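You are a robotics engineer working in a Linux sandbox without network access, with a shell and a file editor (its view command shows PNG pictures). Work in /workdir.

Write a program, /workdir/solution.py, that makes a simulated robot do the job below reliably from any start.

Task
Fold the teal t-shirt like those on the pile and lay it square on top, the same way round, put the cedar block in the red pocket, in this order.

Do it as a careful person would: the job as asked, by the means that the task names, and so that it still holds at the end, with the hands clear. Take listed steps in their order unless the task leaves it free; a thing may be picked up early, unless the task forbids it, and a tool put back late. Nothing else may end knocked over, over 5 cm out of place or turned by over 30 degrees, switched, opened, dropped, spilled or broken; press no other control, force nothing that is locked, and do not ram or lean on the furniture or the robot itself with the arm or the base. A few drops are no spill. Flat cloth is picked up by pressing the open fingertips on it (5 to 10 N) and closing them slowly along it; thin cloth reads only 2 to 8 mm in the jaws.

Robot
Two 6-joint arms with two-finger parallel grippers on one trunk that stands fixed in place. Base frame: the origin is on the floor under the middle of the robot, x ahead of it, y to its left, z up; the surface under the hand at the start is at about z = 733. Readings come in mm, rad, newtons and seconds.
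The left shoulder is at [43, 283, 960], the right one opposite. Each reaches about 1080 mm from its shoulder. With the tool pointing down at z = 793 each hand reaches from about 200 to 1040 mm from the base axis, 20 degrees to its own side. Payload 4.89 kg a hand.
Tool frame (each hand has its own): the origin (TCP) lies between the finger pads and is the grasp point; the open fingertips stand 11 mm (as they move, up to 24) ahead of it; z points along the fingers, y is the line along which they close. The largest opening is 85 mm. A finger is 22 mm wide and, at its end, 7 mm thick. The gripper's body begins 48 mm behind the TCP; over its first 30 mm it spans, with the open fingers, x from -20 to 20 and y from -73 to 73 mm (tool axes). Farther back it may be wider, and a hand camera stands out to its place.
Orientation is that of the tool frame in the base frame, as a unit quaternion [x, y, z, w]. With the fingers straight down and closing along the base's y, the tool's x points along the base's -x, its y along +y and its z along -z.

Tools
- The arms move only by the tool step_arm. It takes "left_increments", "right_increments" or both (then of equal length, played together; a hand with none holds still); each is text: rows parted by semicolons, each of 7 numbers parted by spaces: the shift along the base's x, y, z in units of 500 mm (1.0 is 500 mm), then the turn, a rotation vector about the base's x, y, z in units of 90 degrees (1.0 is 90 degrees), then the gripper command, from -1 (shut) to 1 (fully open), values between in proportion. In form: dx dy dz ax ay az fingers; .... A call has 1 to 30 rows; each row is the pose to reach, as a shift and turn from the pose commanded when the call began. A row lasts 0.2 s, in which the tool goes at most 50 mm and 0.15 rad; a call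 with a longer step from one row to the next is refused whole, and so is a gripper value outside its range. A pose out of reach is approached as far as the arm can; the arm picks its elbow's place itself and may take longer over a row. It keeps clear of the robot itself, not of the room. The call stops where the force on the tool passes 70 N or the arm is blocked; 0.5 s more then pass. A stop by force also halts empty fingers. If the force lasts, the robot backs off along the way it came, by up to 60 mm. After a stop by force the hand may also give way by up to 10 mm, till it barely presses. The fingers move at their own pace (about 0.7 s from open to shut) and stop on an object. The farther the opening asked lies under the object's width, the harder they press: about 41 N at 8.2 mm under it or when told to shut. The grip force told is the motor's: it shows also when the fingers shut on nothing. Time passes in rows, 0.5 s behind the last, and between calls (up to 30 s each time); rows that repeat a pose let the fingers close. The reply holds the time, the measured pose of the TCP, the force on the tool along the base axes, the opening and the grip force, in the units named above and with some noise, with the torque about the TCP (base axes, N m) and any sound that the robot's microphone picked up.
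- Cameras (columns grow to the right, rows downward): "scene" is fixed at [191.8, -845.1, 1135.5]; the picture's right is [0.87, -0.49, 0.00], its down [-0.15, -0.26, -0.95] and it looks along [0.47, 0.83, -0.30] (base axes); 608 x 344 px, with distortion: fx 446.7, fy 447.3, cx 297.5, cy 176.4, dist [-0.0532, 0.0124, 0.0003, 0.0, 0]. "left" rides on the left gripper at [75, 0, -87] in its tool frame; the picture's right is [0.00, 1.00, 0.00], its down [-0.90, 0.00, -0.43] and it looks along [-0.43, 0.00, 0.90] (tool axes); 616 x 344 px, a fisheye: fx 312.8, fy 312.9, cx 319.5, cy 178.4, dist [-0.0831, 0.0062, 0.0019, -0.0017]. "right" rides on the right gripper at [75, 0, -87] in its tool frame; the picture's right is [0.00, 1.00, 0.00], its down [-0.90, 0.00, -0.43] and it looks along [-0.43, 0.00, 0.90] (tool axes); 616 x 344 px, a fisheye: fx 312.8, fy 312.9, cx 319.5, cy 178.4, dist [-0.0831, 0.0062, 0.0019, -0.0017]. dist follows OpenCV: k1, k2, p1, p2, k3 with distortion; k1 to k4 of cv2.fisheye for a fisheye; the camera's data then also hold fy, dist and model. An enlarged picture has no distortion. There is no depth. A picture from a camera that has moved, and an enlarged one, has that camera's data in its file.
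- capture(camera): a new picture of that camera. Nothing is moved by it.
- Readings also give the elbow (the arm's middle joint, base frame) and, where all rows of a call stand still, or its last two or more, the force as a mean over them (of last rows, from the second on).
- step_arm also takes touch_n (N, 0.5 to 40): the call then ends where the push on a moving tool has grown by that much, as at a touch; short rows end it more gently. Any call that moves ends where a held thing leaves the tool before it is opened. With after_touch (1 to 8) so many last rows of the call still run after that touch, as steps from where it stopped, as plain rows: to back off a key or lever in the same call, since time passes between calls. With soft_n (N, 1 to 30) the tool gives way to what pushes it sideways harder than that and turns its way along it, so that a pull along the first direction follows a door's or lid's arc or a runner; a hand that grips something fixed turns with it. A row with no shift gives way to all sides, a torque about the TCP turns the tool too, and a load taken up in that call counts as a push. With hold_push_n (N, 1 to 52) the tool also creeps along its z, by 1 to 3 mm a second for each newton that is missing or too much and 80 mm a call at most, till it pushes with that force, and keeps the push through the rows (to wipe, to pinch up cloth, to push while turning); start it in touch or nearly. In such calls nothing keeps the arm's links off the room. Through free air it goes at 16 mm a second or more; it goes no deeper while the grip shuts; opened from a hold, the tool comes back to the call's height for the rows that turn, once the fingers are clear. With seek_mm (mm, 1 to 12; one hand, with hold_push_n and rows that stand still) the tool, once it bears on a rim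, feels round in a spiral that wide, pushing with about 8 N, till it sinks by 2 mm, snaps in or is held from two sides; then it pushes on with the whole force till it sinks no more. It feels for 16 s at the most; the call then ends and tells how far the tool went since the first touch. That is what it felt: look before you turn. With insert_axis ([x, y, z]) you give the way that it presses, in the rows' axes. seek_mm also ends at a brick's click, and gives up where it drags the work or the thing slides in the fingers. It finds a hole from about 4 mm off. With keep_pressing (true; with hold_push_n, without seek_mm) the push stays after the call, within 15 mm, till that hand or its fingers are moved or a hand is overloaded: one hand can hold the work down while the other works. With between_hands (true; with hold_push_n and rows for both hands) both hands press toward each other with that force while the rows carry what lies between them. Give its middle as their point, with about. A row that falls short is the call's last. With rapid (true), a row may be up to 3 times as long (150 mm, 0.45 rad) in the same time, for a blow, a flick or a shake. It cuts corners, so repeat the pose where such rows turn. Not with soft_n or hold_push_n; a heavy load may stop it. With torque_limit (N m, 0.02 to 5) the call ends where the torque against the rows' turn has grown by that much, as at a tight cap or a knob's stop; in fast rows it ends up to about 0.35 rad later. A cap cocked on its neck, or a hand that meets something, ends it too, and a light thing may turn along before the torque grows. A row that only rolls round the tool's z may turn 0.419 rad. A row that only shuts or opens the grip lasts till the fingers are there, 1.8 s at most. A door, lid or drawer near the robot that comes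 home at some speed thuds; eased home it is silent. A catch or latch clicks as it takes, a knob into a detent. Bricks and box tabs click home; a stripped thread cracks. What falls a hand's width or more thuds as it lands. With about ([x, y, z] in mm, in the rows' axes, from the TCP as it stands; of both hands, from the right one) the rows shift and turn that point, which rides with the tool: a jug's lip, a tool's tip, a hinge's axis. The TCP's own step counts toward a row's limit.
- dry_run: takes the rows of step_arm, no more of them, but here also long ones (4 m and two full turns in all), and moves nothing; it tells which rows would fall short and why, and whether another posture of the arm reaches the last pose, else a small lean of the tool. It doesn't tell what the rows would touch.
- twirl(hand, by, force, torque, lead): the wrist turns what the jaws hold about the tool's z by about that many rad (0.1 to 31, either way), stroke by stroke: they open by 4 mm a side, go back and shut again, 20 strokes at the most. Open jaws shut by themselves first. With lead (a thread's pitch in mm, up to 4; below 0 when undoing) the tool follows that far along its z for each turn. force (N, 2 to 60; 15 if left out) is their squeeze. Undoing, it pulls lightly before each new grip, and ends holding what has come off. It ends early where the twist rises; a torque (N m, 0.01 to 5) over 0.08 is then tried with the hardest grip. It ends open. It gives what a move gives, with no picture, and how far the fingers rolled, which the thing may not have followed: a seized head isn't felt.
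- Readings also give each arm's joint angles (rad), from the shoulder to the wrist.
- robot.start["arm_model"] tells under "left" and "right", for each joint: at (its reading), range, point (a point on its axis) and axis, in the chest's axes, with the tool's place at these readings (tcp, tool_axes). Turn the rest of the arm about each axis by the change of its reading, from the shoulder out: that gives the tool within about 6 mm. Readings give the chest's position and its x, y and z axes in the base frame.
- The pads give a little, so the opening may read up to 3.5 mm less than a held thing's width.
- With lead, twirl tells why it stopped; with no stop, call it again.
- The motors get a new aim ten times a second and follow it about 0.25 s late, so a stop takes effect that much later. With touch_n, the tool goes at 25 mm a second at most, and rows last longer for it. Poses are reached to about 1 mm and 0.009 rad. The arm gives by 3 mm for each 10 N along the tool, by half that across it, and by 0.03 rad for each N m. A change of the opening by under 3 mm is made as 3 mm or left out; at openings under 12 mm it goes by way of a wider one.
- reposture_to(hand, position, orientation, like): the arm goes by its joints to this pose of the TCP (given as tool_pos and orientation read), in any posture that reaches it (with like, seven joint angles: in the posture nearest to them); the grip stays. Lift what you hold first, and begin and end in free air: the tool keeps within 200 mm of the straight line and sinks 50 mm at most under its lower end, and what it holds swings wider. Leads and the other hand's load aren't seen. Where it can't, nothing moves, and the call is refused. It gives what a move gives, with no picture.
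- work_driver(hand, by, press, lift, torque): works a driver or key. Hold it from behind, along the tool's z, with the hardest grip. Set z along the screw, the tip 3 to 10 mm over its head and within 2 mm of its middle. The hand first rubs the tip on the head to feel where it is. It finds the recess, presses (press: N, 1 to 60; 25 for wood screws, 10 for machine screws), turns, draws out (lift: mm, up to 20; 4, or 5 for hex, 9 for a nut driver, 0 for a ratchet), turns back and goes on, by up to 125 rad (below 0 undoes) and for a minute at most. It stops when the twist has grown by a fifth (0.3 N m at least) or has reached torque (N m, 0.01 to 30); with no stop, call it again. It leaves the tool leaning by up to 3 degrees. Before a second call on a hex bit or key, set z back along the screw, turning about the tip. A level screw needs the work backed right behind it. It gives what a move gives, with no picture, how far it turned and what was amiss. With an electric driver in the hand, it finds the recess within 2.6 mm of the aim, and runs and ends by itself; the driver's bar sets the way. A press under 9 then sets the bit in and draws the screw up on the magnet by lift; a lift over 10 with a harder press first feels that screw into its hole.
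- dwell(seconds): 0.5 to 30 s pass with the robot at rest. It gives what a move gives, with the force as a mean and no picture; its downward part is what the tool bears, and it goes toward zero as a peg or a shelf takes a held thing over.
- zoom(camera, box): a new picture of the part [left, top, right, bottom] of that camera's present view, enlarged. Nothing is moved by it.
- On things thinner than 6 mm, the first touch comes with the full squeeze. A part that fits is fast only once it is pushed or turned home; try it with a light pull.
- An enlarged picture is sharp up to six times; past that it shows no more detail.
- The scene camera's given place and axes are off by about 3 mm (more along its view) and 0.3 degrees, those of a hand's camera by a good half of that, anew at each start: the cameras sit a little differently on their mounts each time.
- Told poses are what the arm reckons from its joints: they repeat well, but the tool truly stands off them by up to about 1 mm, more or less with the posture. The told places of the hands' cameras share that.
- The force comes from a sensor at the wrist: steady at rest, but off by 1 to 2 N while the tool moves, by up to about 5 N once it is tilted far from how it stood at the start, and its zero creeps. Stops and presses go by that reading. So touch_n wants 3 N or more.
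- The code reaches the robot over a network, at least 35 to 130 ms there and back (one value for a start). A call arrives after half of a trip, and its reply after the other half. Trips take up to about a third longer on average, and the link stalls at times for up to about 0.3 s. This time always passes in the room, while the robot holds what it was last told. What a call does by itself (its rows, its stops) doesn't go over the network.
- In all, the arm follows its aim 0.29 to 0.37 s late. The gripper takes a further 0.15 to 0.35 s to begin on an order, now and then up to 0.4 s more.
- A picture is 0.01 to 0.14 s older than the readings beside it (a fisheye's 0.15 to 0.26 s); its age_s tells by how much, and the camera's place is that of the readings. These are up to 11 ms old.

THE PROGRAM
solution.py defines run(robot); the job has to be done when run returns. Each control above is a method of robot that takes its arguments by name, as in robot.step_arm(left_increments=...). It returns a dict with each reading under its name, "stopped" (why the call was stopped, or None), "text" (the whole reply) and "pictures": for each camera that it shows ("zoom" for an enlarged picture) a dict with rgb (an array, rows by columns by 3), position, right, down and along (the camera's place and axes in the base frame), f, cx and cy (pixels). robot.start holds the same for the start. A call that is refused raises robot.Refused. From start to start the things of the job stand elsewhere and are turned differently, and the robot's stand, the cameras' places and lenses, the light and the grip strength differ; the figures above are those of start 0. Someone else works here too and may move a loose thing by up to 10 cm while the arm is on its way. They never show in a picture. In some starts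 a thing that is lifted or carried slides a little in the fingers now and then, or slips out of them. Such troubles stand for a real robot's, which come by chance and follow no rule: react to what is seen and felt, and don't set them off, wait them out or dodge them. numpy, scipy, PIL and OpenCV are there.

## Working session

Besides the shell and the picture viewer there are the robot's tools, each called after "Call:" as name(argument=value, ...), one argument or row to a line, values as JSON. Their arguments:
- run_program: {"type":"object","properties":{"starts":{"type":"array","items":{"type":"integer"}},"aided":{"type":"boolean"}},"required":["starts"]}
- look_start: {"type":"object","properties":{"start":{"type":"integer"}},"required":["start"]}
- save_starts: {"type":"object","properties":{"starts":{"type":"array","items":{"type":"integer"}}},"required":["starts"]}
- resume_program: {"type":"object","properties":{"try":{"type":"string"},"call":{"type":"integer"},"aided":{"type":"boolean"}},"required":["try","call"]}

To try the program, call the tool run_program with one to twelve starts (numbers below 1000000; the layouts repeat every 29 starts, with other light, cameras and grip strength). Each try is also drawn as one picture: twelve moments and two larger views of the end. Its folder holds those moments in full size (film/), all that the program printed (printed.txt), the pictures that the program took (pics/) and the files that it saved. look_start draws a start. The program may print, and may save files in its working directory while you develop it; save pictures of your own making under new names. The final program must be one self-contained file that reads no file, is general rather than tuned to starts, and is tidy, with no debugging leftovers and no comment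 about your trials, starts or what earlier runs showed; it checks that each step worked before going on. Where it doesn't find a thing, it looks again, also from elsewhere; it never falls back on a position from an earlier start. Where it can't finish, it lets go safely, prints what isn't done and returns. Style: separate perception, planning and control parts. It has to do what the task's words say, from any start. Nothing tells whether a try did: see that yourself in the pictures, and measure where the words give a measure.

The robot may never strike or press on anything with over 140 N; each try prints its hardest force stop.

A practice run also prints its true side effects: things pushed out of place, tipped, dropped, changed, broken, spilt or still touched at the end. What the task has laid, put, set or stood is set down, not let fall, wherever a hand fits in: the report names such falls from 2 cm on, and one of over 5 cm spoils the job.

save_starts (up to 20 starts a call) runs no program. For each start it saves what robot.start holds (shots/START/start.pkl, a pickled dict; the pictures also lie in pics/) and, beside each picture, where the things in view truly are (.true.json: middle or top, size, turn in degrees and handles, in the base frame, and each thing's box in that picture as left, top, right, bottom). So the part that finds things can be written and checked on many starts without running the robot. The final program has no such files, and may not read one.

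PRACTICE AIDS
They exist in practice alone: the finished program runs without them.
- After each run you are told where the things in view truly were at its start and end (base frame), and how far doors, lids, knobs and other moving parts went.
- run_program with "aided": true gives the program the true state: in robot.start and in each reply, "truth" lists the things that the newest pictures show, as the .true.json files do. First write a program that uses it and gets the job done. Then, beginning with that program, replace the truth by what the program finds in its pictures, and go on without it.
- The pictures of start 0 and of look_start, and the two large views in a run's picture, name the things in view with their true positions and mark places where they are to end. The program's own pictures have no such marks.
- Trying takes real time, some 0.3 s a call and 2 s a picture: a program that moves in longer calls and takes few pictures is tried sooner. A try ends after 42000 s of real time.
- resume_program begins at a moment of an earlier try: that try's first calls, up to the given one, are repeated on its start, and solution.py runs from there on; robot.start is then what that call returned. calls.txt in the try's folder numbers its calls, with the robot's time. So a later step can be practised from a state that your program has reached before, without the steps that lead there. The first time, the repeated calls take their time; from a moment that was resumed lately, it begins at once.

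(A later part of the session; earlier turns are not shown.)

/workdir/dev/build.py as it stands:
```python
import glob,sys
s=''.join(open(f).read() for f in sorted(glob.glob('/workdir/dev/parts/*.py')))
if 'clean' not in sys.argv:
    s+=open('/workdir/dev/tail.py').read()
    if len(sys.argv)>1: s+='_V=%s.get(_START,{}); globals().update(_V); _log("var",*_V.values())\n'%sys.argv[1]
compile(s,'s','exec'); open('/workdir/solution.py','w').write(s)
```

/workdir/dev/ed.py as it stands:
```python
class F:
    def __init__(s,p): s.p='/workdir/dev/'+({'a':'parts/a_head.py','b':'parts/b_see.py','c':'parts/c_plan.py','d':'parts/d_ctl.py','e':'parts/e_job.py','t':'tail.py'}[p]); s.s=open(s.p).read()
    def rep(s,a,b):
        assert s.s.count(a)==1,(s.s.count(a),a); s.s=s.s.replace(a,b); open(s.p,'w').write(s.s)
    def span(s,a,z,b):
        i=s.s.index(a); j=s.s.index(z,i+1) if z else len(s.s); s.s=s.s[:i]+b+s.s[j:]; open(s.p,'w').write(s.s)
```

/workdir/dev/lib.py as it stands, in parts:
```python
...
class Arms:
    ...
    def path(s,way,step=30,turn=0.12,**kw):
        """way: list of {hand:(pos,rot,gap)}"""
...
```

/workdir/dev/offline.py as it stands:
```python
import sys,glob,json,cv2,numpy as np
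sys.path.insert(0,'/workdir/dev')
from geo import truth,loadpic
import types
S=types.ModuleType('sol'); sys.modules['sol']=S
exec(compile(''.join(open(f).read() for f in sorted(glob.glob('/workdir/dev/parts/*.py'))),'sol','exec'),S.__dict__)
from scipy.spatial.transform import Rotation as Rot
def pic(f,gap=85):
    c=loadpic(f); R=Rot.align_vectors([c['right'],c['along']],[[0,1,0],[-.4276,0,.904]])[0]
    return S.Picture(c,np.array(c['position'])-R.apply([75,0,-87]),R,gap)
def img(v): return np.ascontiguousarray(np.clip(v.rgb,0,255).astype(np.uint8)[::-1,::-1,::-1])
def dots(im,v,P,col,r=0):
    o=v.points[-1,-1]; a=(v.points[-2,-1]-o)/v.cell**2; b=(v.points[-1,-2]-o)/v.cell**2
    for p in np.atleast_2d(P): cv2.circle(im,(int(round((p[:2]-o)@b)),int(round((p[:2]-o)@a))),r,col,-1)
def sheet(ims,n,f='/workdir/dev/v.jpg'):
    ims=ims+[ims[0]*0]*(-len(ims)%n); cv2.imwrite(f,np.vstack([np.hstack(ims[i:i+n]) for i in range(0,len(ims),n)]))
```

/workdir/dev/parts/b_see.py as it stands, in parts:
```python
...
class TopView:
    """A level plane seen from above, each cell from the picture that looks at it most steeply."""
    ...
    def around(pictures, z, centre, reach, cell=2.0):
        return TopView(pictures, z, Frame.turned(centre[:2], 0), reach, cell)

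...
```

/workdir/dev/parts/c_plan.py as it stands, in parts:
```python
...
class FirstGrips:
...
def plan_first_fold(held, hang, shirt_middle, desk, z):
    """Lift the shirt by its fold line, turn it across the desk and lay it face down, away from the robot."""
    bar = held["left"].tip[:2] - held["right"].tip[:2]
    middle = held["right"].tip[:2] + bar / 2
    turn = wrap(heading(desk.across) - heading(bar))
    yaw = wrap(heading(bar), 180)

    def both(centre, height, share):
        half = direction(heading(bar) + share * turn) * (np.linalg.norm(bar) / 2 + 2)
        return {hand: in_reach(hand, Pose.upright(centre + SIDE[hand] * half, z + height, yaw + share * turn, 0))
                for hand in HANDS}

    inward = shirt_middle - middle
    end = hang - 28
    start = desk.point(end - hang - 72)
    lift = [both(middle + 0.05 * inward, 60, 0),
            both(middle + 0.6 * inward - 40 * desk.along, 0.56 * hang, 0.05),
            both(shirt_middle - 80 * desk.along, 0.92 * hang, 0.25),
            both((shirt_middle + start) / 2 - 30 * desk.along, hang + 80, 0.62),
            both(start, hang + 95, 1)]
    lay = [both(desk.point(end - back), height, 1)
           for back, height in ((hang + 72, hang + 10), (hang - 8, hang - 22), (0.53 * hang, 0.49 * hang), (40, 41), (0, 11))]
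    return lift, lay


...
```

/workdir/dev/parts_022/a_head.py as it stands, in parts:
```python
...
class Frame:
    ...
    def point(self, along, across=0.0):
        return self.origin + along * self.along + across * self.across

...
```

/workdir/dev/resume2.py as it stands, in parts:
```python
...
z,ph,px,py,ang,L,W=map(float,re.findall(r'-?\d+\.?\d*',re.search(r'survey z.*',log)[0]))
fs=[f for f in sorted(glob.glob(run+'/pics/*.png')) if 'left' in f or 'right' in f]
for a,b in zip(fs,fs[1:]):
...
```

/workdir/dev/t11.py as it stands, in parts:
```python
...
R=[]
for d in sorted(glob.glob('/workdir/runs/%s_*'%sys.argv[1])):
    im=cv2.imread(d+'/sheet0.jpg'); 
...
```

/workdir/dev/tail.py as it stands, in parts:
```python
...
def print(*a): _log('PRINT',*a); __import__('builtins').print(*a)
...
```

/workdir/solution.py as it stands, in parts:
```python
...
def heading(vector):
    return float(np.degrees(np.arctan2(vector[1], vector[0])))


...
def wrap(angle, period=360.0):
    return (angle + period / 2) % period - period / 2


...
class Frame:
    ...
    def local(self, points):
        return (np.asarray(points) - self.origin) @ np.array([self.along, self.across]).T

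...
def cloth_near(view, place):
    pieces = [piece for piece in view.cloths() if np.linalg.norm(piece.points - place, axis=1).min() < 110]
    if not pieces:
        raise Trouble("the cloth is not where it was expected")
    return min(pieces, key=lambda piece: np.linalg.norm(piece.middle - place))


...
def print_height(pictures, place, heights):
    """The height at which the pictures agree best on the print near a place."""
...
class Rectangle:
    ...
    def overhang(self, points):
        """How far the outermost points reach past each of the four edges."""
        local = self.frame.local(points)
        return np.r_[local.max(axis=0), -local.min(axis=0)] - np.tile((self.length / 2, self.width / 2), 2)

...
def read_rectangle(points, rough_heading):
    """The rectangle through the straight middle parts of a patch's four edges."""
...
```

```bash
cd /workdir/dev; python3 - <<'E'
from ed import F
c=F('c')
c.span('    lay = [both(desk.point(end - back), height, 1)','    return lift, lay','''    descent = ((hang + 72, hang + 10), (hang - 8, hang - 22), (0.53 * hang, 0.49 * hang), (40, 41), (0, 11))
    lay = [both(desk.point(end - back), height, 1) for back, height in descent]
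''')
from offline import *
ims=[]
for run,z,pt in (('023_start321',739,(994.6,-240)),('019_start121',737,(849,-278))):
    fs=sorted(glob.glob('/workdir/runs/%s/pics/*right.png'%run)); P=[pic(f) for f in fs]; P=[p for p in P if p.position[1]<-200 and 380<p.position[2]-z<430][-2:]
    for p in P:
        v=S.TopView.around([p],z+26,np.array(pt)-(80,30),(160,200),1.); im=img(v); dots(im,v,np.array(pt),(0,255,0),2); ims.append(im)
sheet(ims,4)
E
```

```text
(no output)
```

View /workdir/dev/v.jpg

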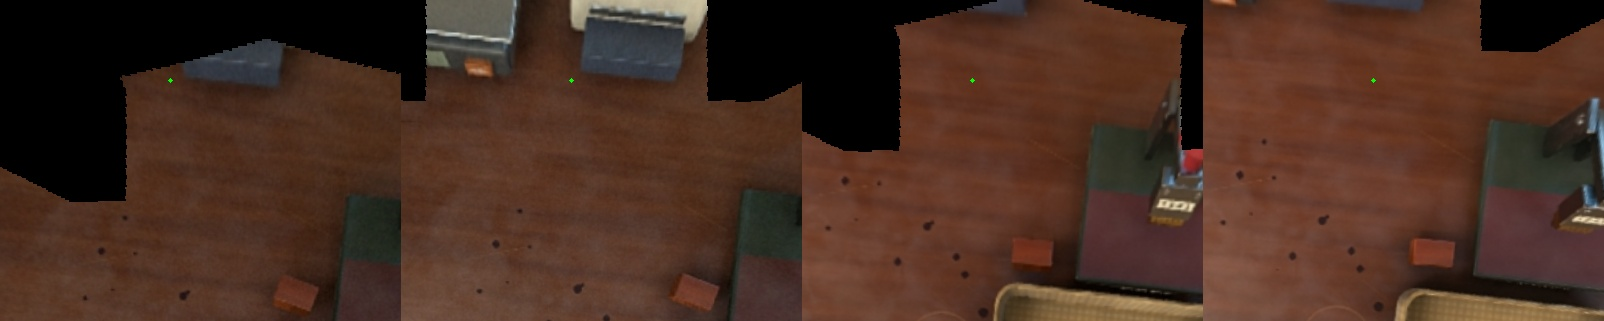

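```bash
cd /workdir; python3 dev/build.py; python3 dev/fake.py /workdir/runs/023_start321 | cut -c1-160 | sed -n '5p;20p'; python3 dev/build.py clean; cp -r dev/parts dev/parts_027; md5sum solution.py; tail -5 solution.py
```

```text
done fold_first_side t47 w1
done smooth_stack t187 w2
180f7003884f67306ccda96ddbdf4b9b  solution.py
        return True

    if succeeds(job.fold_and_stack, "the shirt is not folded and on the pile, so the block was left where it is"):
        succeeds(job.smooth_stack, "the shirt does not lie neatly on the pile")
        succeeds(job.pocket_block, "the block is not in the pocket")
```

Call:
run_program(
  starts=[418,421,422,423,425,427,428,430,431,434,413,415],
)

```text
start 418: the program ran to its end; ended at 298 s after 154 calls; force stops 0; side effects: none; picture: runs/027_start418/film.png
truly, at the start (base frame, mm): teal t-shirt middle [701.0, 125.0, 724.0], its own corners (two of the hem, then the upper outer ends) [[471.0, 292.0, 722.0], [469.0, -40.0, 723.0], [819.0, -82.0, 724.0], [819.0, 375.0, 723.0]], the middle of its top edge [901.0, 121.0, 722.0], 100% lying open; cedar block middle [815.0, -176.0, 735.0], turned -174.0 degrees; red pocket top [448.0, 424.0, 726.0], turned -81.0 degrees; folded teal t-shirt middle [613.0, 485.0, 754.0]; folded teal t-shirt middle [606.0, 490.0, 734.0]; keeping tray middle [574.0, 484.0, 729.0], turned -81.0 degrees; sleeved postcard middle [813.0, 503.0, 721.0], turned -83.0 degrees; lot ticket middle [795.0, 672.0, 721.0], turned -86.0 degrees; library seal press lever middle [700.0, 843.0, 853.0], turned to -0.0 degrees (shut 0.0, open 26.0); library seal press seal die middle [726.0, 846.0, 780.0], slid to -0.0 (shut 0.0, open 16.0); sleeve heat sealer bar middle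 [1032.0, 646.0, 817.0], turned to -0.0 degrees (shut 0.0, open 24.0)
truly, at the end (base frame, mm): teal t-shirt middle [611.0, 483.0, 764.0], its own corners (two of the hem, then the upper outer ends) [[707.0, 556.0, 758.0], [718.0, 473.0, 760.0], [607.0, 498.0, 757.0], [649.0, 427.0, 768.0]], the middle of its top edge [723.0, 499.0, 767.0], 25% lying open; cedar block middle [449.0, 422.0, 743.0], turned -171.0 degrees; red pocket top [448.0, 424.0, 726.0], turned -81.0 degrees; folded teal t-shirt middle [614.0, 485.0, 747.0]; keeping tray middle [574.0, 484.0, 729.0], turned -81.0 degrees; shallow basket middle [607.0, -276.0, 746.0], turned -83.0 degrees; folded teal t-shirt middle [606.0, 490.0, 732.0]; numbering press knob middle [840.0, -299.0, 796.0], turned to -0.0 degrees (shut 0.0, open 18.0); sleeved postcard middle [813.0, 503.0, 721.0], turned -83.0 degrees; numbering press middle [843.0, -298.0, 764.0], turned -84.0 degrees
truly, parts that move: library seal press lever turns from 0 (shut) to 26 (open) degrees: -0 at the start, -0 to -0 on the way, -0 at the end; library seal press seal die slides from 0 (shut) to 16 (open) mm: -0 at the start, -0 to -0 on the way, -0 at the end; sleeve heat sealer bar turns from 0 (shut) to 24 (open) degrees: -0 at the start, -0 to -0 on the way, -0 at the end; numbering press knob turns from 0 (shut) to 18 (open) degrees: -0 at the start, -0 to -0 on the way, -0 at the end; postage printer print key slides from 0 (shut) to 3 (open) mm: -0 at the start, -0 to -0 on the way, -0 at the end; desk right top drawer slides from 0 (shut) to 360 (open) mm: 37.2 at the start, 37.2 to 37.2 on the way, 37.2 at the end; postal scale tare key slides from 0 (shut) to 3 (open) mm: -0 at the start, -0 to -0 on the way, -0 at the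 end; desk right second drawer slides from 0 (shut) to 360 (open) mm: 0 at the start, 0 to 0 on the way, 0 at the end

start 421: the program ran to its end; ended at 324 s after 155 calls; force stops 0; side effects: none; picture: runs/027_start421/film.png
truly, at the start (base frame, mm): teal t-shirt middle [810.0, -28.0, 730.0], its own corners (two of the hem, then the upper outer ends) [[607.0, 173.0, 730.0], [555.0, -156.0, 730.0], [884.0, -295.0, 731.0], [962.0, 204.0, 731.0]], the middle of its top edge [1010.0, -59.0, 730.0], 100% lying open; cedar block middle [824.0, -349.0, 742.0], turned 174.0 degrees; red pocket top [626.0, 380.0, 733.0], turned -98.0 degrees; folded teal t-shirt middle [802.0, 390.0, 762.0]; keeping tray middle [764.0, 400.0, 736.0], turned -98.0 degrees; folded teal t-shirt middle [797.0, 396.0, 742.0]; shallow basket middle [629.0, -414.0, 753.0], turned -97.0 degrees; sleeved postcard middle [1002.0, 315.0, 729.0], turned -96.0 degrees
truly, at the end (base frame, mm): teal t-shirt middle [794.0, 403.0, 772.0], its own corners (two of the hem, then the upper outer ends) [[889.0, 427.0, 762.0], [901.0, 337.0, 768.0], [821.0, 466.0, 777.0], [791.0, 350.0, 771.0]], the middle of its top edge [902.0, 395.0, 776.0], 26% lying open; cedar block middle [625.0, 381.0, 750.0], turned 172.0 degrees; red pocket top [626.0, 380.0, 733.0], turned -98.0 degrees; shallow basket middle [629.0, -414.0, 753.0], turned -97.0 degrees; keeping tray middle [764.0, 400.0, 736.0], turned -98.0 degrees; folded teal t-shirt middle [802.0, 390.0, 754.0]; folded teal t-shirt middle [797.0, 396.0, 739.0]; numbering press knob middle [850.0, -473.0, 803.0], turned to -0.0 degrees (shut 0.0, open 18.0); numbering press middle [854.0, -473.0, 771.0], turned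 -97.0 degrees
truly, parts that move: postal scale tare key slides from 0 (shut) to 3 (open) mm: -0 at the start, -0 to -0 on the way, -0 at the end; numbering press knob turns from 0 (shut) to 18 (open) degrees: -0 at the start, -0 to -0 on the way, -0 at the end; library seal press lever turns from 0 (shut) to 26 (open) degrees: -0 at the start, -0 to -0 on the way, -0 at the end; postage printer print key slides from 0 (shut) to 3 (open) mm: -0 at the start, -0 to -0 on the way, -0 at the end; desk right top drawer slides from 0 (shut) to 360 (open) mm: 0 at the start, 0 to 0 on the way, 0 at the end; desk right second drawer slides from 0 (shut) to 360 (open) mm: 31.9 at the start, 31.9 to 31.9 on the way, 31.9 at the end; sleeve heat sealer bar turns from 0 (shut) to 24 (open) degrees: -0 at the start, -0 to -0 on the way, -0 at the end; library seal press seal die slides from 0 (shut) to 16 (open) mm: -0 at the start, -0 to -0 on the way, -0 at the end

start 422: the program ran to its end; ended at 342 s after 167 calls; force stops 0; side effects: none; picture: runs/027_start422/film.png
truly, at the start (base frame, mm): teal t-shirt middle [853.0, 19.0, 727.0], its own corners (two of the hem, then the upper outer ends) [[1078.0, -159.0, 726.0], [1086.0, 174.0, 726.0], [740.0, 264.0, 726.0], [767.0, -61.0, 746.0]], the middle of its top edge [651.0, 14.0, 726.0], 98% lying open; cedar block middle [928.0, -310.0, 738.0], turned 175.0 degrees; red pocket top [647.0, 391.0, 729.0], turned -89.0 degrees; shallow basket middle [724.0, -392.0, 749.0], turned -91.0 degrees; numbering press knob middle [957.0, -426.0, 799.0], turned to -0.0 degrees (shut 0.0, open 18.0); desk right top drawer middle [704.0, -258.0, 571.0], slid to 59.6 (shut 0.0, open 360.0); keeping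 tray middle [780.0, 433.0, 732.0], turned -89.0 degrees
truly, at the end (base frame, mm): teal t-shirt middle [812.0, 434.0, 767.0], its own corners (two of the hem, then the upper outer ends) [[924.0, 480.0, 760.0], [913.0, 426.0, 767.0], [839.0, 489.0, 772.0], [797.0, 406.0, 767.0]], the middle of its top edge [923.0, 421.0, 766.0], 25% lying open; cedar block middle [647.0, 393.0, 746.0], turned -180.0 degrees; red pocket top [647.0, 391.0, 729.0], turned -89.0 degrees; shallow basket middle [724.0, -392.0, 749.0], turned -91.0 degrees; keeping tray middle [780.0, 433.0, 732.0], turned -89.0 degrees; folded teal t-shirt middle [819.0, 430.0, 749.0]; folded teal t-shirt middle [813.0, 435.0, 735.0]
truly, parts that move: numbering press knob turns from 0 (shut) to 18 (open) degrees: -0 at the start, -0 to -0 on the way, -0 at the end; desk right top drawer slides from 0 (shut) to 360 (open) mm: 59.6 at the start, 59.6 to 59.6 on the way, 59.6 at the end; postal scale tare key slides from 0 (shut) to 3 (open) mm: -0 at the start, -0 to -0 on the way, -0 at the end; library seal press lever turns from 0 (shut) to 26 (open) degrees: -0 at the start, -0 to -0 on the way, -0 at the end; library seal press seal die slides from 0 (shut) to 16 (open) mm: -0 at the start, -0 to -0 on the way, -0 at the end; postage printer print key slides from 0 (shut) to 3 (open) mm: -0 at the start, -0 to -0 on the way, -0 at the end; sleeve heat sealer bar turns from 0 (shut) to 24 (open) degrees: -0 at the start, -0 to -0 on the way, -0 at the end; desk right second drawer slides from 0 (shut) to 360 (open) mm: 0 at the start, 0 to 0 on the way, 0 at the end

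start 423: the program ran to its end; ended at 317 s after 156 calls; force stops 0; side effects: none; picture: runs/027_start423/film.png
truly, at the start (base frame, mm): teal t-shirt middle [728.0, 82.0, 742.0], its own corners (two of the hem, then the upper outer ends) [[541.0, 299.0, 741.0], [463.0, -25.0, 742.0], [780.0, -190.0, 743.0], [898.0, 301.0, 743.0]], the middle of its top edge [925.0, 35.0, 741.0], 100% lying open; cedar block middle [805.0, -242.0, 754.0], turned 174.0 degrees; red pocket top [522.0, 486.0, 745.0], turned -94.0 degrees; folded teal t-shirt middle [697.0, 508.0, 773.0]; folded teal t-shirt middle [691.0, 514.0, 753.0]; keeping tray middle [658.0, 516.0, 748.0], turned -94.0 degrees; sleeved postcard middle [898.0, 437.0, 740.0], turned -92.0 degrees; lot ticket middle [908.0, 607.0, 740.0], turned -95.0 degrees; shallow basket middle [564.0, -334.0, 765.0], turned -93.0 degrees
truly, at the end (base frame, mm): teal t-shirt middle [682.0, 510.0, 783.0], its own corners (two of the hem, then the upper outer ends) [[809.0, 548.0, 782.0], [799.0, 460.0, 784.0], [703.0, 567.0, 786.0], [681.0, 451.0, 782.0]], the middle of its top edge [786.0, 494.0, 789.0], 27% lying open; cedar block middle [520.0, 485.0, 762.0], turned 175.0 degrees; red pocket top [522.0, 486.0, 745.0], turned -94.0 degrees; shallow basket middle [564.0, -334.0, 765.0], turned -93.0 degrees; keeping tray middle [658.0, 516.0, 748.0], turned -94.0 degrees; folded teal t-shirt middle [697.0, 508.0, 765.0]; numbering press knob middle [795.0, -358.0, 815.0], turned to -0.0 degrees (shut 0.0, open 18.0); folded teal t-shirt middle [691.0, 514.0, 751.0]; numbering press middle [799.0, -358.0, 783.0], turned -93.0 degrees
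truly, parts that move: numbering press knob turns from 0 (shut) to 18 (open) degrees: -0 at the start, -0 to -0 on the way, -0 at the end; postage printer print key slides from 0 (shut) to 3 (open) mm: -0 at the start, -0 to -0 on the way, -0 at the end; postal scale tare key slides from 0 (shut) to 3 (open) mm: -0 at the start, -0 to -0 on the way, -0 at the end; desk right top drawer slides from 0 (shut) to 360 (open) mm: 0 at the start, 0 to 0 on the way, 0 at the end; desk right second drawer slides from 0 (shut) to 360 (open) mm: 0 at the start, 0 to 0 on the way, 0 at the end; library seal press lever turns from 0 (shut) to 26 (open) degrees: -0 at the start, -0 to -0 on the way, -0 at the end; library seal press seal die slides from 0 (shut) to 16 (open) mm: -0 at the start, -0 to -0 on the way, -0 at the end; sleeve heat sealer bar turns from 0 (shut) to 24 (open) degrees: -0 at the start, -0 to -0 on the way, -0 at the end

start 425: the program ran to its end; ended at 302 s after 154 calls; force stops 0; side effects: none; picture: runs/027_start425/film.png
truly, at the start (base frame, mm): teal t-shirt middle [721.0, 168.0, 732.0], its own corners (two of the hem, then the upper outer ends) [[459.0, 283.0, 732.0], [528.0, -43.0, 733.0], [885.0, -55.0, 733.0], [781.0, 439.0, 733.0]], the middle of its top edge [919.0, 210.0, 732.0], 100% lying open; cedar block middle [829.0, -140.0, 744.0], turned -177.0 degrees; red pocket top [460.0, 530.0, 735.0], turned -86.0 degrees; folded teal t-shirt middle [630.0, 577.0, 764.0]; keeping tray middle [591.0, 578.0, 738.0], turned -86.0 degrees; folded teal t-shirt middle [624.0, 582.0, 744.0]
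truly, at the end (base frame, mm): teal t-shirt middle [627.0, 586.0, 774.0], its own corners (two of the hem, then the upper outer ends) [[733.0, 636.0, 767.0], [732.0, 556.0, 770.0], [624.0, 641.0, 771.0], [657.0, 528.0, 776.0]], the middle of its top edge [743.0, 596.0, 770.0], 27% lying open; cedar block middle [460.0, 529.0, 752.0], turned -176.0 degrees; red pocket top [460.0, 530.0, 735.0], turned -86.0 degrees; shallow basket middle [627.0, -224.0, 755.0], turned -83.0 degrees; folded teal t-shirt middle [630.0, 577.0, 755.0]; keeping tray middle [591.0, 578.0, 738.0], turned -86.0 degrees; folded teal t-shirt middle [623.0, 582.0, 741.0]; numbering press knob middle [861.0, -257.0, 805.0], turned to -0.0 degrees (shut 0.0, open 18.0)
truly, parts that move: numbering press knob turns from 0 (shut) to 18 (open) degrees: -0 at the start, -0 to -0 on the way, -0 at the end; postage printer print key slides from 0 (shut) to 3 (open) mm: -0 at the start, -0 to -0 on the way, -0 at the end; desk right top drawer slides from 0 (shut) to 360 (open) mm: 0 at the start, 0 to 0 on the way, 0 at the end; postal scale tare key slides from 0 (shut) to 3 (open) mm: -0 at the start, -0 to -0 on the way, -0 at the end; desk right second drawer slides from 0 (shut) to 360 (open) mm: 0 at the start, 0 to 0 on the way, 0 at the end; library seal press lever turns from 0 (shut) to 26 (open) degrees: -0 at the start, -0 to -0 on the way, -0 at the end; library seal press seal die slides from 0 (shut) to 16 (open) mm: -0 at the start, -0 to -0 on the way, -0 at the end; sleeve heat sealer bar turns from 0 (shut) to 24 (open) degrees: -0 at the start, -0 to -0 on the way, -0 at the end

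start 427: the program ran to its end; ended at 303 s after 155 calls; force stops 0; side effects: none; picture: runs/027_start427/film.png
truly, at the start (base frame, mm): teal t-shirt middle [661.0, 125.0, 737.0], its own corners (two of the hem, then the upper outer ends) [[415.0, 269.0, 736.0], [446.0, -63.0, 737.0], [779.0, -100.0, 748.0], [752.0, 386.0, 737.0]], the middle of its top edge [862.0, 142.0, 736.0], 100% lying open; cedar block middle [762.0, -183.0, 749.0], turned 146.0 degrees; red pocket top [414.0, 483.0, 740.0], turned -88.0 degrees; folded teal t-shirt middle [586.0, 525.0, 768.0]; folded teal t-shirt middle [580.0, 530.0, 748.0]; keeping tray middle [547.0, 528.0, 743.0], turned -88.0 degrees; sleeved postcard middle [790.0, 495.0, 735.0], turned -86.0 degrees; shallow basket middle [550.0, -287.0, 760.0], turned -87.0 degrees; lot ticket middle [781.0, 665.0, 735.0], turned -89.0 degrees; numbering press knob middle [778.0, -307.0, 810.0], turned to -0.0 degrees (shut 0.0, open 18.0); library seal press lever middle [694.0, 840.0, 867.0], turned to -0.0 degrees (shut 0.0, open 26.0); numbering press middle [782.0, -306.0, 778.0], turned -87.0 degrees; library seal press seal die middle [721.0, 842.0, 794.0], slid to -0.0 (shut 0.0, open 16.0); sleeve heat sealer bar middle [1016.0, 628.0, 831.0], turned to -0.0 degrees (shut 0.0, open 24.0); desk right top drawer middle [575.0, -152.0, 582.0], slid to 0.0 (shut 0.0, open 360.0)
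truly, at the end (base frame, mm): teal t-shirt middle [573.0, 531.0, 778.0], its own corners (two of the hem, then the upper outer ends) [[660.0, 576.0, 770.0], [700.0, 483.0, 774.0], [567.0, 583.0, 780.0], [577.0, 495.0, 774.0]], the middle of its top edge [683.0, 544.0, 775.0], 27% lying open; cedar block middle [414.0, 480.0, 757.0], turned -179.0 degrees; red pocket top [414.0, 483.0, 740.0], turned -88.0 degrees; shallow basket middle [550.0, -287.0, 760.0], turned -87.0 degrees; folded teal t-shirt middle [586.0, 525.0, 760.0]; keeping tray middle [547.0, 528.0, 743.0], turned -88.0 degrees; folded teal t-shirt middle [580.0, 531.0, 746.0]; numbering press knob middle [778.0, -307.0, 810.0], turned to -0.0 degrees (shut 0.0, open 18.0); numbering press middle [782.0, -306.0, 778.0], turned -87.0 degrees; sleeved postcard middle [790.0, 495.0, 735.0], turned -86.0 degrees
truly, parts that move: numbering press knob turns from 0 (shut) to 18 (open) degrees: -0 at the start, -0 to -0 on the way, -0 at the end; library seal press lever turns from 0 (shut) to 26 (open) degrees: -0 at the start, -0 to -0 on the way, -0 at the end; library seal press seal die slides from 0 (shut) to 16 (open) mm: -0 at the start, -0 to -0 on the way, -0 at the end; sleeve heat sealer bar turns from 0 (shut) to 24 (open) degrees: -0 at the start, -0 to -0 on the way, -0 at the end; desk right top drawer slides from 0 (shut) to 360 (open) mm: 0 at the start, 0 to 0 on the way, 0 at the end; postage printer print key slides from 0 (shut) to 3 (open) mm: -0 at the start, -0 to -0 on the way, -0 at the end; postal scale tare key slides from 0 (shut) to 3 (open) mm: -0 at the start, -0 to -0 on the way, -0 at the end; desk right second drawer slides from 0 (shut) to 360 (open) mm: 0 at the start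, 0 to 0 on the way, 0 at the end

start 428: the program ran to its end; ended at 310 s after 156 calls; force stops 0; side effects: none; picture: runs/027_start428/film.png
truly, at the start (base frame, mm): teal t-shirt middle [747.0, -40.0, 733.0], its own corners (two of the hem, then the upper outer ends) [[559.0, 179.0, 731.0], [487.0, -147.0, 732.0], [808.0, -304.0, 732.0], [876.0, 62.0, 753.0]], the middle of its top edge [947.0, -76.0, 731.0], 99% lying open; cedar block middle [807.0, -348.0, 744.0], turned 177.0 degrees; red pocket top [534.0, 391.0, 735.0], turned -92.0 degrees; shallow basket middle [615.0, -392.0, 755.0], turned -91.0 degrees; folded teal t-shirt middle [709.0, 420.0, 763.0]; numbering press knob middle [840.0, -470.0, 805.0], turned to -0.0 degrees (shut 0.0, open 18.0); folded teal t-shirt middle [703.0, 426.0, 743.0]; keeping tray middle [670.0, 426.0, 738.0], turned -92.0 degrees; numbering press middle [843.0, -470.0, 773.0], turned -90.0 degrees; sleeved postcard middle [902.0, 330.0, 730.0], turned -89.0 degrees; desk right top drawer middle [646.0, -303.0, 577.0], slid to 0.0 (shut 0.0, open 360.0)
truly, at the end (base frame, mm): teal t-shirt middle [698.0, 423.0, 773.0], its own corners (two of the hem, then the upper outer ends) [[810.0, 460.0, 767.0], [816.0, 375.0, 768.0], [721.0, 483.0, 775.0], [696.0, 379.0, 770.0]], the middle of its top edge [806.0, 417.0, 777.0], 27% lying open; cedar block middle [536.0, 389.0, 752.0], turned 178.0 degrees; red pocket top [534.0, 391.0, 735.0], turned -92.0 degrees; shallow basket middle [615.0, -392.0, 755.0], turned -91.0 degrees; keeping tray middle [670.0, 426.0, 738.0], turned -92.0 degrees; folded teal t-shirt middle [709.0, 420.0, 755.0]; folded teal t-shirt middle [703.0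, 426.0, 741.0]; numbering press knob middle [840.0, -470.0, 805.0], turned to -0.0 degrees (shut 0.0, open 18.0); numbering press middle [843.0, -470.0, 773.0], turned -90.0 degrees
truly, parts that move: numbering press knob turns from 0 (shut) to 18 (open) degrees: -0 at the start, -0 to -0 on the way, -0 at the end; desk right top drawer slides from 0 (shut) to 360 (open) mm: 0 at the start, 0 to 0 on the way, 0 at the end; library seal press lever turns from 0 (shut) to 26 (open) degrees: -0 at the start, -0 to -0 on the way, -0 at the end; postal scale tare key slides from 0 (shut) to 3 (open) mm: -0 at the start, -0 to -0 on the way, -0 at the end; postage printer print key slides from 0 (shut) to 3 (open) mm: -0 at the start, -0 to -0 on the way, -0 at the end; library seal press seal die slides from 0 (shut) to 16 (open) mm: -0 at the start, -0 to -0 on the way, -0 at the end; sleeve heat sealer bar turns from 0 (shut) to 24 (open) degrees: -0 at the start, -0 to -0 on the way, -0 at the end; desk right second drawer slides from 0 (shut) to 360 (open) mm: 66.2 at the start, 66.2 to 66.2 on the way, 66.2 at the end

start 430: the program ran to its end; ended at 317 s after 156 calls; force stops 0; side effects: none; picture: runs/027_start430/film.png
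truly, at the start (base frame, mm): teal t-shirt middle [643.0, 189.0, 724.0], its own corners (two of the hem, then the upper outer ends) [[886.0, 38.0, 722.0], [860.0, 370.0, 723.0], [505.0, 424.0, 723.0], [543.0, 60.0, 738.0]], the middle of its top edge [446.0, 165.0, 722.0], 100% lying open; cedar block middle [779.0, -120.0, 735.0], turned 172.0 degrees; red pocket top [390.0, 540.0, 726.0], turned -82.0 degrees; shallow basket middle [571.0, -230.0, 746.0], turned -83.0 degrees; folded teal t-shirt middle [556.0, 600.0, 754.0]; numbering press knob middle [800.0, -234.0, 796.0], turned to -0.0 degrees (shut 0.0, open 18.0); keeping tray middle [517.0, 599.0, 729.0], turned -82.0 degrees; folded teal t-shirt middle [549.0, 604.0, 734.0]; numbering press middle [804.0, -234.0, 764.0], turned -83.0 degrees
truly, at the end (base frame, mm): teal t-shirt middle [542.0, 598.0, 764.0], its own corners (two of the hem, then the upper outer ends) [[656.0, 676.0, 761.0], [651.0, 566.0, 763.0], [563.0, 666.0, 771.0], [525.0, 596.0, 757.0]], the middle of its top edge [649.0, 594.0, 763.0], 26% lying open; cedar block middle [390.0, 537.0, 743.0], turned -172.0 degrees; red pocket top [390.0, 540.0, 726.0], turned -82.0 degrees; shallow basket middle [571.0, -230.0, 746.0], turned -83.0 degrees; folded teal t-shirt middle [556.0, 600.0, 747.0]; keeping tray middle [517.0, 599.0, 729.0], turned -82.0 degrees; folded teal t-shirt middle [549.0, 604.0, 732.0]; numbering press knob middle [800.0, -234.0, 796.0], turned to -0.0 degrees (shut 0.0, open 18.0); sleeved postcard middle [761.0, 567.0, 721.0], turned -82.0 degrees; numbering press middle [804.0, -234.0, 764.0], turned -83.0 degrees
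truly, parts that move: numbering press knob turns from 0 (shut) to 18 (open) degrees: -0 at the start, -0 to -0 on the way, -0 at the end; postage printer print key slides from 0 (shut) to 3 (open) mm: -0 at the start, -0 to -0 on the way, -0 at the end; postal scale tare key slides from 0 (shut) to 3 (open) mm: -0 at the start, -0 to -0 on the way, -0 at the end; library seal press lever turns from 0 (shut) to 26 (open) degrees: -0 at the start, -0 to -0 on the way, -0 at the end; library seal press seal die slides from 0 (shut) to 16 (open) mm: -0 at the start, -0 to -0 on the way, -0 at the end; sleeve heat sealer bar turns from 0 (shut) to 24 (open) degrees: -0 at the start, -0 to -0 on the way, -0 at the end; desk right top drawer slides from 0 (shut) to 360 (open) mm: 0 at the start, 0 to 0 on the way, 0 at the end

start 431: the program ran to its end; ended at 300 s after 155 calls; force stops 0; side effects: none; picture: runs/027_start431/film.png
truly, at the start (base frame, mm): teal t-shirt middle [793.0, 223.0, 723.0], its own corners (two of the hem, then the upper outer ends) [[534.0, 337.0, 723.0], [603.0, 12.0, 723.0], [962.0, 4.0, 724.0], [859.0, 471.0, 732.0]], the middle of its top edge [987.0, 270.0, 723.0], 100% lying open; cedar block middle [894.0, -86.0, 735.0], turned -154.0 degrees; red pocket top [536.0, 553.0, 726.0], turned -82.0 degrees; folded teal t-shirt middle [702.0, 613.0, 755.0]; keeping tray middle [663.0, 612.0, 729.0], turned -82.0 degrees; folded teal t-shirt middle [695.0, 618.0, 735.0]
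truly, at the end (base frame, mm): teal t-shirt middle [697.0, 611.0, 765.0], its own corners (two of the hem, then the upper outer ends) [[810.0, 699.0, 754.0], [803.0, 575.0, 762.0], [694.0, 652.0, 766.0], [721.0, 548.0, 768.0]], the middle of its top edge [811.0, 627.0, 764.0], 27% lying open; cedar block middle [535.0, 550.0, 743.0], turned 8.0 degrees; red pocket top [536.0, 553.0, 726.0], turned -82.0 degrees; shallow basket middle [704.0, -196.0, 746.0], turned -84.0 degrees; keeping tray middle [663.0, 612.0, 729.0], turned -82.0 degrees; folded teal t-shirt middle [703.0, 613.0, 747.0]; folded teal t-shirt middle [696.0, 618.0, 732.0]
truly, parts that move: numbering press knob turns from 0 (shut) to 18 (open) degrees: -0 at the start, -0 to -0 on the way, -0 at the end; postal scale tare key slides from 0 (shut) to 3 (open) mm: -0 at the start, -0 to -0 on the way, -0 at the end; library seal press lever turns from 0 (shut) to 26 (open) degrees: -0 at the start, -0 to -0 on the way, -0 at the end; library seal press seal die slides from 0 (shut) to 16 (open) mm: -0 at the start, -0 to -0 on the way, -0 at the end; postage printer print key slides from 0 (shut) to 3 (open) mm: -0 at the start, -0 to -0 on the way, -0 at the end; sleeve heat sealer bar turns from 0 (shut) to 24 (open) degrees: -0 at the start, -0 to -0 on the way, -0 at the end; desk right top drawer slides from 0 (shut) to 360 (open) mm: 0 at the start, 0 to 0 on the way, 0 at the end; desk right second drawer slides from 0 (shut) to 360 (open) mm: 0 at the start, 0 to 0 on the way, 0 at the end

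start 434: the program ran to its end; ended at 316 s after 155 calls; force stops 0; side effects: none; picture: runs/027_start434/film.png
truly, at the start (base frame, mm): teal t-shirt middle [679.0, 69.0, 736.0], its own corners (two of the hem, then the upper outer ends) [[460.0, 253.0, 735.0], [435.0, -79.0, 736.0], [774.0, -191.0, 737.0], [812.0, 312.0, 737.0]], the middle of its top edge [881.0, 54.0, 735.0], 100% lying open; cedar block middle [784.0, -240.0, 748.0], turned -164.0 degrees; red pocket top [429.0, 423.0, 739.0], turned -85.0 degrees; folded teal t-shirt middle [599.0, 473.0, 767.0]; folded teal t-shirt middle [592.0, 478.0, 747.0]; keeping tray middle [560.0, 474.0, 742.0], turned -85.0 degrees; sleeved postcard middle [805.0, 442.0, 734.0], turned -85.0 degrees; lot ticket middle [794.0, 612.0, 734.0], turned -88.0 degrees; library seal press lever middle [705.0, 787.0, 866.0], turned to -0.0 degrees (shut 0.0, open 26.0); library seal press seal die middle [732.0, 788.0, 792.0], slid to -0.0 (shut 0.0, open 16.0); library seal press middle [732.0, 788.0, 784.0], turned -86.0 degrees; sleeve heat sealer bar middle [1030.0, 577.0, 830.0], turned to -0.0 degrees (shut 0.0, open 24.0); shallow basket middle [572.0, -342.0, 759.0], turned -86.0 degrees
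truly, at the end (base frame, mm): teal t-shirt middle [585.0, 476.0, 778.0], its own corners (two of the hem, then the upper outer ends) [[688.0, 526.0, 774.0], [701.0, 457.0, 774.0], [602.0, 545.0, 784.0], [590.0, 438.0, 780.0]], the middle of its top edge [695.0, 493.0, 776.0], 26% lying open; cedar block middle [430.0, 423.0, 756.0], turned -175.0 degrees; red pocket top [429.0, 423.0, 739.0], turned -85.0 degrees; shallow basket middle [572.0, -342.0, 759.0], turned -86.0 degrees; folded teal t-shirt middle [599.0, 473.0, 760.0]; keeping tray middle [560.0, 474.0, 742.0], turned -85.0 degrees; folded teal t-shirt middle [592.0, 478.0, 745.0]; numbering press knob middle [800.0, -360.0, 809.0], turned to -0.0 degrees (shut 0.0, open 18.0); numbering press middle [804.0, -360.0, 777.0], turned -86.0 degrees; sleeved postcard middle [805.0, 442.0, 734.0], turned -85.0 degrees
truly, parts that move: library seal press lever turns from 0 (shut) to 26 (open) degrees: -0 at the start, -0 to -0 on the way, -0 at the end; library seal press seal die slides from 0 (shut) to 16 (open) mm: -0 at the start, -0 to -0 on the way, -0 at the end; sleeve heat sealer bar turns from 0 (shut) to 24 (open) degrees: -0 at the start, -0 to -0 on the way, -0 at the end; postage printer print key slides from 0 (shut) to 3 (open) mm: -0 at the start, -0 to -0 on the way, -0 at the end; numbering press knob turns from 0 (shut) to 18 (open) degrees: -0 at the start, -0 to -0 on the way, -0 at the end; postal scale tare key slides from 0 (shut) to 3 (open) mm: -0 at the start, -0 to -0 on the way, -0 at the end; desk right top drawer slides from 0 (shut) to 360 (open) mm: 0 at the start, 0 to 0 on the way, 0 at the end; desk right second drawer slides from 0 (shut) to 360 (open) mm: 0 at the start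, 0 to 0 on the way, 0 at the end

start 413: the program ran to its end; ended at 331 s after 167 calls; force stops 0; side effects: none; picture: runs/027_start413/film.png
truly, at the start (base frame, mm): teal t-shirt middle [844.0, -64.0, 738.0], its own corners (two of the hem, then the upper outer ends) [[1069.0, -240.0, 737.0], [1083.0, 93.0, 738.0], [740.0, 193.0, 738.0], [719.0, -311.0, 738.0]], the middle of its top edge [642.0, -56.0, 737.0], 100% lying open; cedar block middle [889.0, -389.0, 749.0], turned -177.0 degrees; red pocket top [661.0, 294.0, 740.0], turned -92.0 degrees; shallow basket middle [698.0, -460.0, 760.0], turned -94.0 degrees; keeping tray middle [796.0, 329.0, 743.0], turned -92.0 degrees; folded teal t-shirt middle [835.0, 323.0, 769.0]; folded teal t-shirt middle [829.0, 329.0, 749.0]; numbering press knob middle [922.0, -507.0, 810.0], turned to -0.0 degrees (shut 0.0, open 18.0); desk right top drawer middle [739.0, -329.0, 582.0], slid to 0.0 (shut 0.0, open 360.0); numbering press middle [926.0, -507.0, 778.0], turned -94.0 degrees
truly, at the end (base frame, mm): teal t-shirt middle [824.0, 320.0, 780.0], its own corners (two of the hem, then the upper outer ends) [[942.0, 350.0, 776.0], [925.0, 288.0, 773.0], [830.0, 370.0, 778.0], [843.0, 259.0, 782.0]], the middle of its top edge [935.0, 309.0, 782.0], 26% lying open; cedar block middle [660.0, 291.0, 757.0], turned 178.0 degrees; red pocket top [661.0, 294.0, 740.0], turned -92.0 degrees; shallow basket middle [698.0, -460.0, 760.0], turned -94.0 degrees; keeping tray middle [796.0, 329.0, 743.0], turned -92.0 degrees; folded teal t-shirt middle [835.0, 322.0, 762.0]; folded teal t-shirt middle [829.0, 329.0, 747.0]
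truly, parts that move: numbering press knob turns from 0 (shut) to 18 (open) degrees: -0 at the start, -0 to -0 on the way, -0 at the end; desk right top drawer slides from 0 (shut) to 360 (open) mm: 0 at the start, 0 to 0 on the way, 0 at the end; postal scale tare key slides from 0 (shut) to 3 (open) mm: -0 at the start, -0 to -0 on the way, -0 at the end; library seal press lever turns from 0 (shut) to 26 (open) degrees: -0 at the start, -0 to -0 on the way, -0 at the end; postage printer print key slides from 0 (shut) to 3 (open) mm: -0 at the start, -0 to -0 on the way, -0 at the end; desk right second drawer slides from 0 (shut) to 360 (open) mm: 0 at the start, 0 to 0 on the way, 0 at the end; sleeve heat sealer bar turns from 0 (shut) to 24 (open) degrees: -0 at the start, -0 to -0 on the way, -0 at the end; library seal press seal die slides from 0 (shut) to 16 (open) mm: -0 at the start, -0 to -0 on the way, -0 at the end

start 415: the program ran to its end; ended at 310 s after 155 calls; force stops 0; side effects: none; picture: runs/027_start415/film.png
truly, at the start (base frame, mm): teal t-shirt middle [781.0, -103.0, 732.0], its own corners (two of the hem, then the upper outer ends) [[1017.0, -264.0, 732.0], [1009.0, 69.0, 732.0], [661.0, 147.0, 733.0], [672.0, -358.0, 733.0]], the middle of its top edge [578.0, -107.0, 732.0], 100% lying open; cedar block middle [850.0, -427.0, 744.0], turned 146.0 degrees; red pocket top [615.0, 284.0, 735.0], turned -93.0 degrees; shallow basket middle [617.0, -491.0, 755.0], turned -96.0 degrees; keeping tray middle [751.0, 316.0, 738.0], turned -93.0 degrees; folded teal t-shirt middle [790.0, 309.0, 764.0]; folded teal t-shirt middle [784.0, 315.0, 744.0]; numbering press knob middle [839.0, -548.0, 805.0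], turned to -0.0 degrees (shut 0.0, open 18.0)
truly, at the end (base frame, mm): teal t-shirt middle [783.0, 313.0, 773.0], its own corners (two of the hem, then the upper outer ends) [[895.0, 355.0, 769.0], [889.0, 253.0, 770.0], [794.0, 365.0, 771.0], [803.0, 256.0, 776.0]], the middle of its top edge [895.0, 301.0, 771.0], 27% lying open; cedar block middle [613.0, 281.0, 752.0], turned 176.0 degrees; red pocket top [615.0, 284.0, 735.0], turned -93.0 degrees; shallow basket middle [617.0, -491.0, 755.0], turned -96.0 degrees; keeping tray middle [751.0, 316.0, 738.0], turned -93.0 degrees; folded teal t-shirt middle [790.0, 309.0, 755.0]; folded teal t-shirt middle [784.0, 315.0, 741.0]; numbering press knob middle [839.0, -548.0, 805.0], turned to -0.0 degrees (shut 0.0, open 18.0)
truly, parts that move: numbering press knob turns from 0 (shut) to 18 (open) degrees: -0 at the start, -0 to -0 on the way, -0 at the end; library seal press lever turns from 0 (shut) to 26 (open) degrees: -0 at the start, -0 to -0 on the way, -0 at the end; desk right top drawer slides from 0 (shut) to 360 (open) mm: 0 at the start, 0 to 0 on the way, 0 at the end; postal scale tare key slides from 0 (shut) to 3 (open) mm: -0 at the start, -0 to -0 on the way, -0 at the end; desk right second drawer slides from 0 (shut) to 360 (open) mm: 0 at the start, 0 to 0 on the way, 0 at the end; postage printer print key slides from 0 (shut) to 3 (open) mm: -0 at the start, -0 to -0 on the way, -0 at the end; sleeve heat sealer bar turns from 0 (shut) to 24 (open) degrees: -0 at the start, -0 to -0 on the way, -0 at the end; library seal press seal die slides from 0 (shut) to 16 (open) mm: -0 at the start, -0 to -0 on the way, -0 at the end
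```

```bash
cd /workdir; md5sum solution.py; wc -c runs/027_*/printed.txt | tail -1; cat runs/027_*/printed.txt | head; cat > dev/t12.py <<'E'
import sys,glob,re,numpy as np
sys.path.insert(0,'/workdir/dev')
from offline import *
ims=[]
for d in sorted(glob.glob('/workdir/runs/%s_*'%sys.argv[1])):
    fs=[f for f in sorted(glob.glob(d+'/pics/*.png')) if 'left' in f or 'right' in f]
    P=[pic(f) for f in fs]; pairs=[]
    for k in range(len(fs)-1):
        if 'left' in fs[k] and 'left' in fs[k+1]:
            dd=P[k+1].position-P[k].position
            if -125<dd[1]<-70 and -20<dd[0]<110 and abs(dd[2])<50 and P[k].position[2]>1100: pairs.append(P[k:k+2])
    a,b=pairs[0],pairs[-1]
    pl=a[0].position[:2]+(142,-30)
    c=S.cloth_near(S.TopView.around(a,770,pl,260),pl); pl=c.middle
    pz=S.print_height(a,pl,np.arange(735,820,2.))+4
    pile=S.read_rectangle(S.cloth_near(S.TopView.around(a,pz-12,pl,260),pl).points,0)
    tz=S.print_height(b,pl,pz+np.arange(-14,60,2.))
    top=S.cloth_near(S.TopView.around(b,tz-10,pl,260),pl); r=S.read_rectangle(top.points,S.heading(pile.frame.along))
    print(d[-3:],'size %+.0f %+.0f'%(r.length-pile.length,r.width-pile.width),'turn %.1f'%S.wrap(S.heading(r.frame.along)-S.heading(pile.frame.along)),'off',pile.frame.local(r.frame.origin).round(),'past pile',pile.overhang(top.points).round(),'past own',r.overhang(top.points).round(),'dz',tz-pz)
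    v=S.TopView(b,tz-6,pile.frame,(140,130),.7); im=img(v); im=np.clip(im*(110/np.median(im[...,1][100:300,100:270])),0,255).astype(np.uint8)
    h,w=im.shape[:2]; A,B=int(pile.length/1.4),int(pile.width/1.4); cv2.rectangle(im,(w//2-B,h//2-A),(w//2+B,h//2+A),(255,0,255),1); cv2.putText(im,d[-3:],(3,22),0,.7,(0,255,255),2); ims.append(im)
sheet(ims,4)
E
python3 dev/t12.py 027
```

```text
180f7003884f67306ccda96ddbdf4b9b  solution.py
0 total
413 size +2 +2 turn -1.1 off [-0. -5.] past pile [ 7. -1.  4.  9.] past own [5. 4. 3. 3.] dz 16.0
415 size +9 +6 turn 1.2 off [3. 1.] past pile [14.  9.  4.  8.] past own [7. 5. 3. 4.] dz 12.0
418 size +10 -1 turn 1.8 off [ 6. -4.] past pile [19. -1.  5. 10.] past own [7. 5. 6. 4.] dz 14.0
421 size +4 +8 turn -0.6 off [0. 6.] past pile [12. 13.  4.  1.] past own [11.  3.  3.  3.] dz 14.0
422 size +5 -1 turn -3.0 off [ 2. -2.] past pile [13.  3.  3.  5.] past own [6. 5. 3. 3.] dz 14.0
423 size -1 +2 turn -1.1 off [-3. -6.] past pile [ 8. -1.  5. 11.] past own [11.  2.  2.  3.] dz 14.0
425 size +11 +3 turn 0.7 off [6. 4.] past pile [15.  9.  5. -0.] past own [4. 4. 5. 3.] dz 16.0
427 size -0 +5 turn 2.1 off [-1.  4.] past pile [12. 11.  4.  2.] past own [11.  3.  5.  5.] dz 14.0
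428 size +5 +6 turn -0.4 off [ 1. -0.] past pile [13.  5.  4.  5.] past own [10.  2.  3.  2.] dz 10.0
430 size -4 +1 turn -2.5 off [-2. -5.] past pile [ 8.  0.  5. 11.] past own [9. 4. 5. 4.] dz 16.0
431 size +10 +5 turn 1.1 off [ 5. -2.] past pile [16.  3.  5. 10.] past own [7. 2. 6. 4.] dz 12.0
434 size -1 -1 turn 2.2 off [ 0. -1.] past pile [11.  2.  5.  3.] past own [9. 2. 6. 2.] dz 16.0
```

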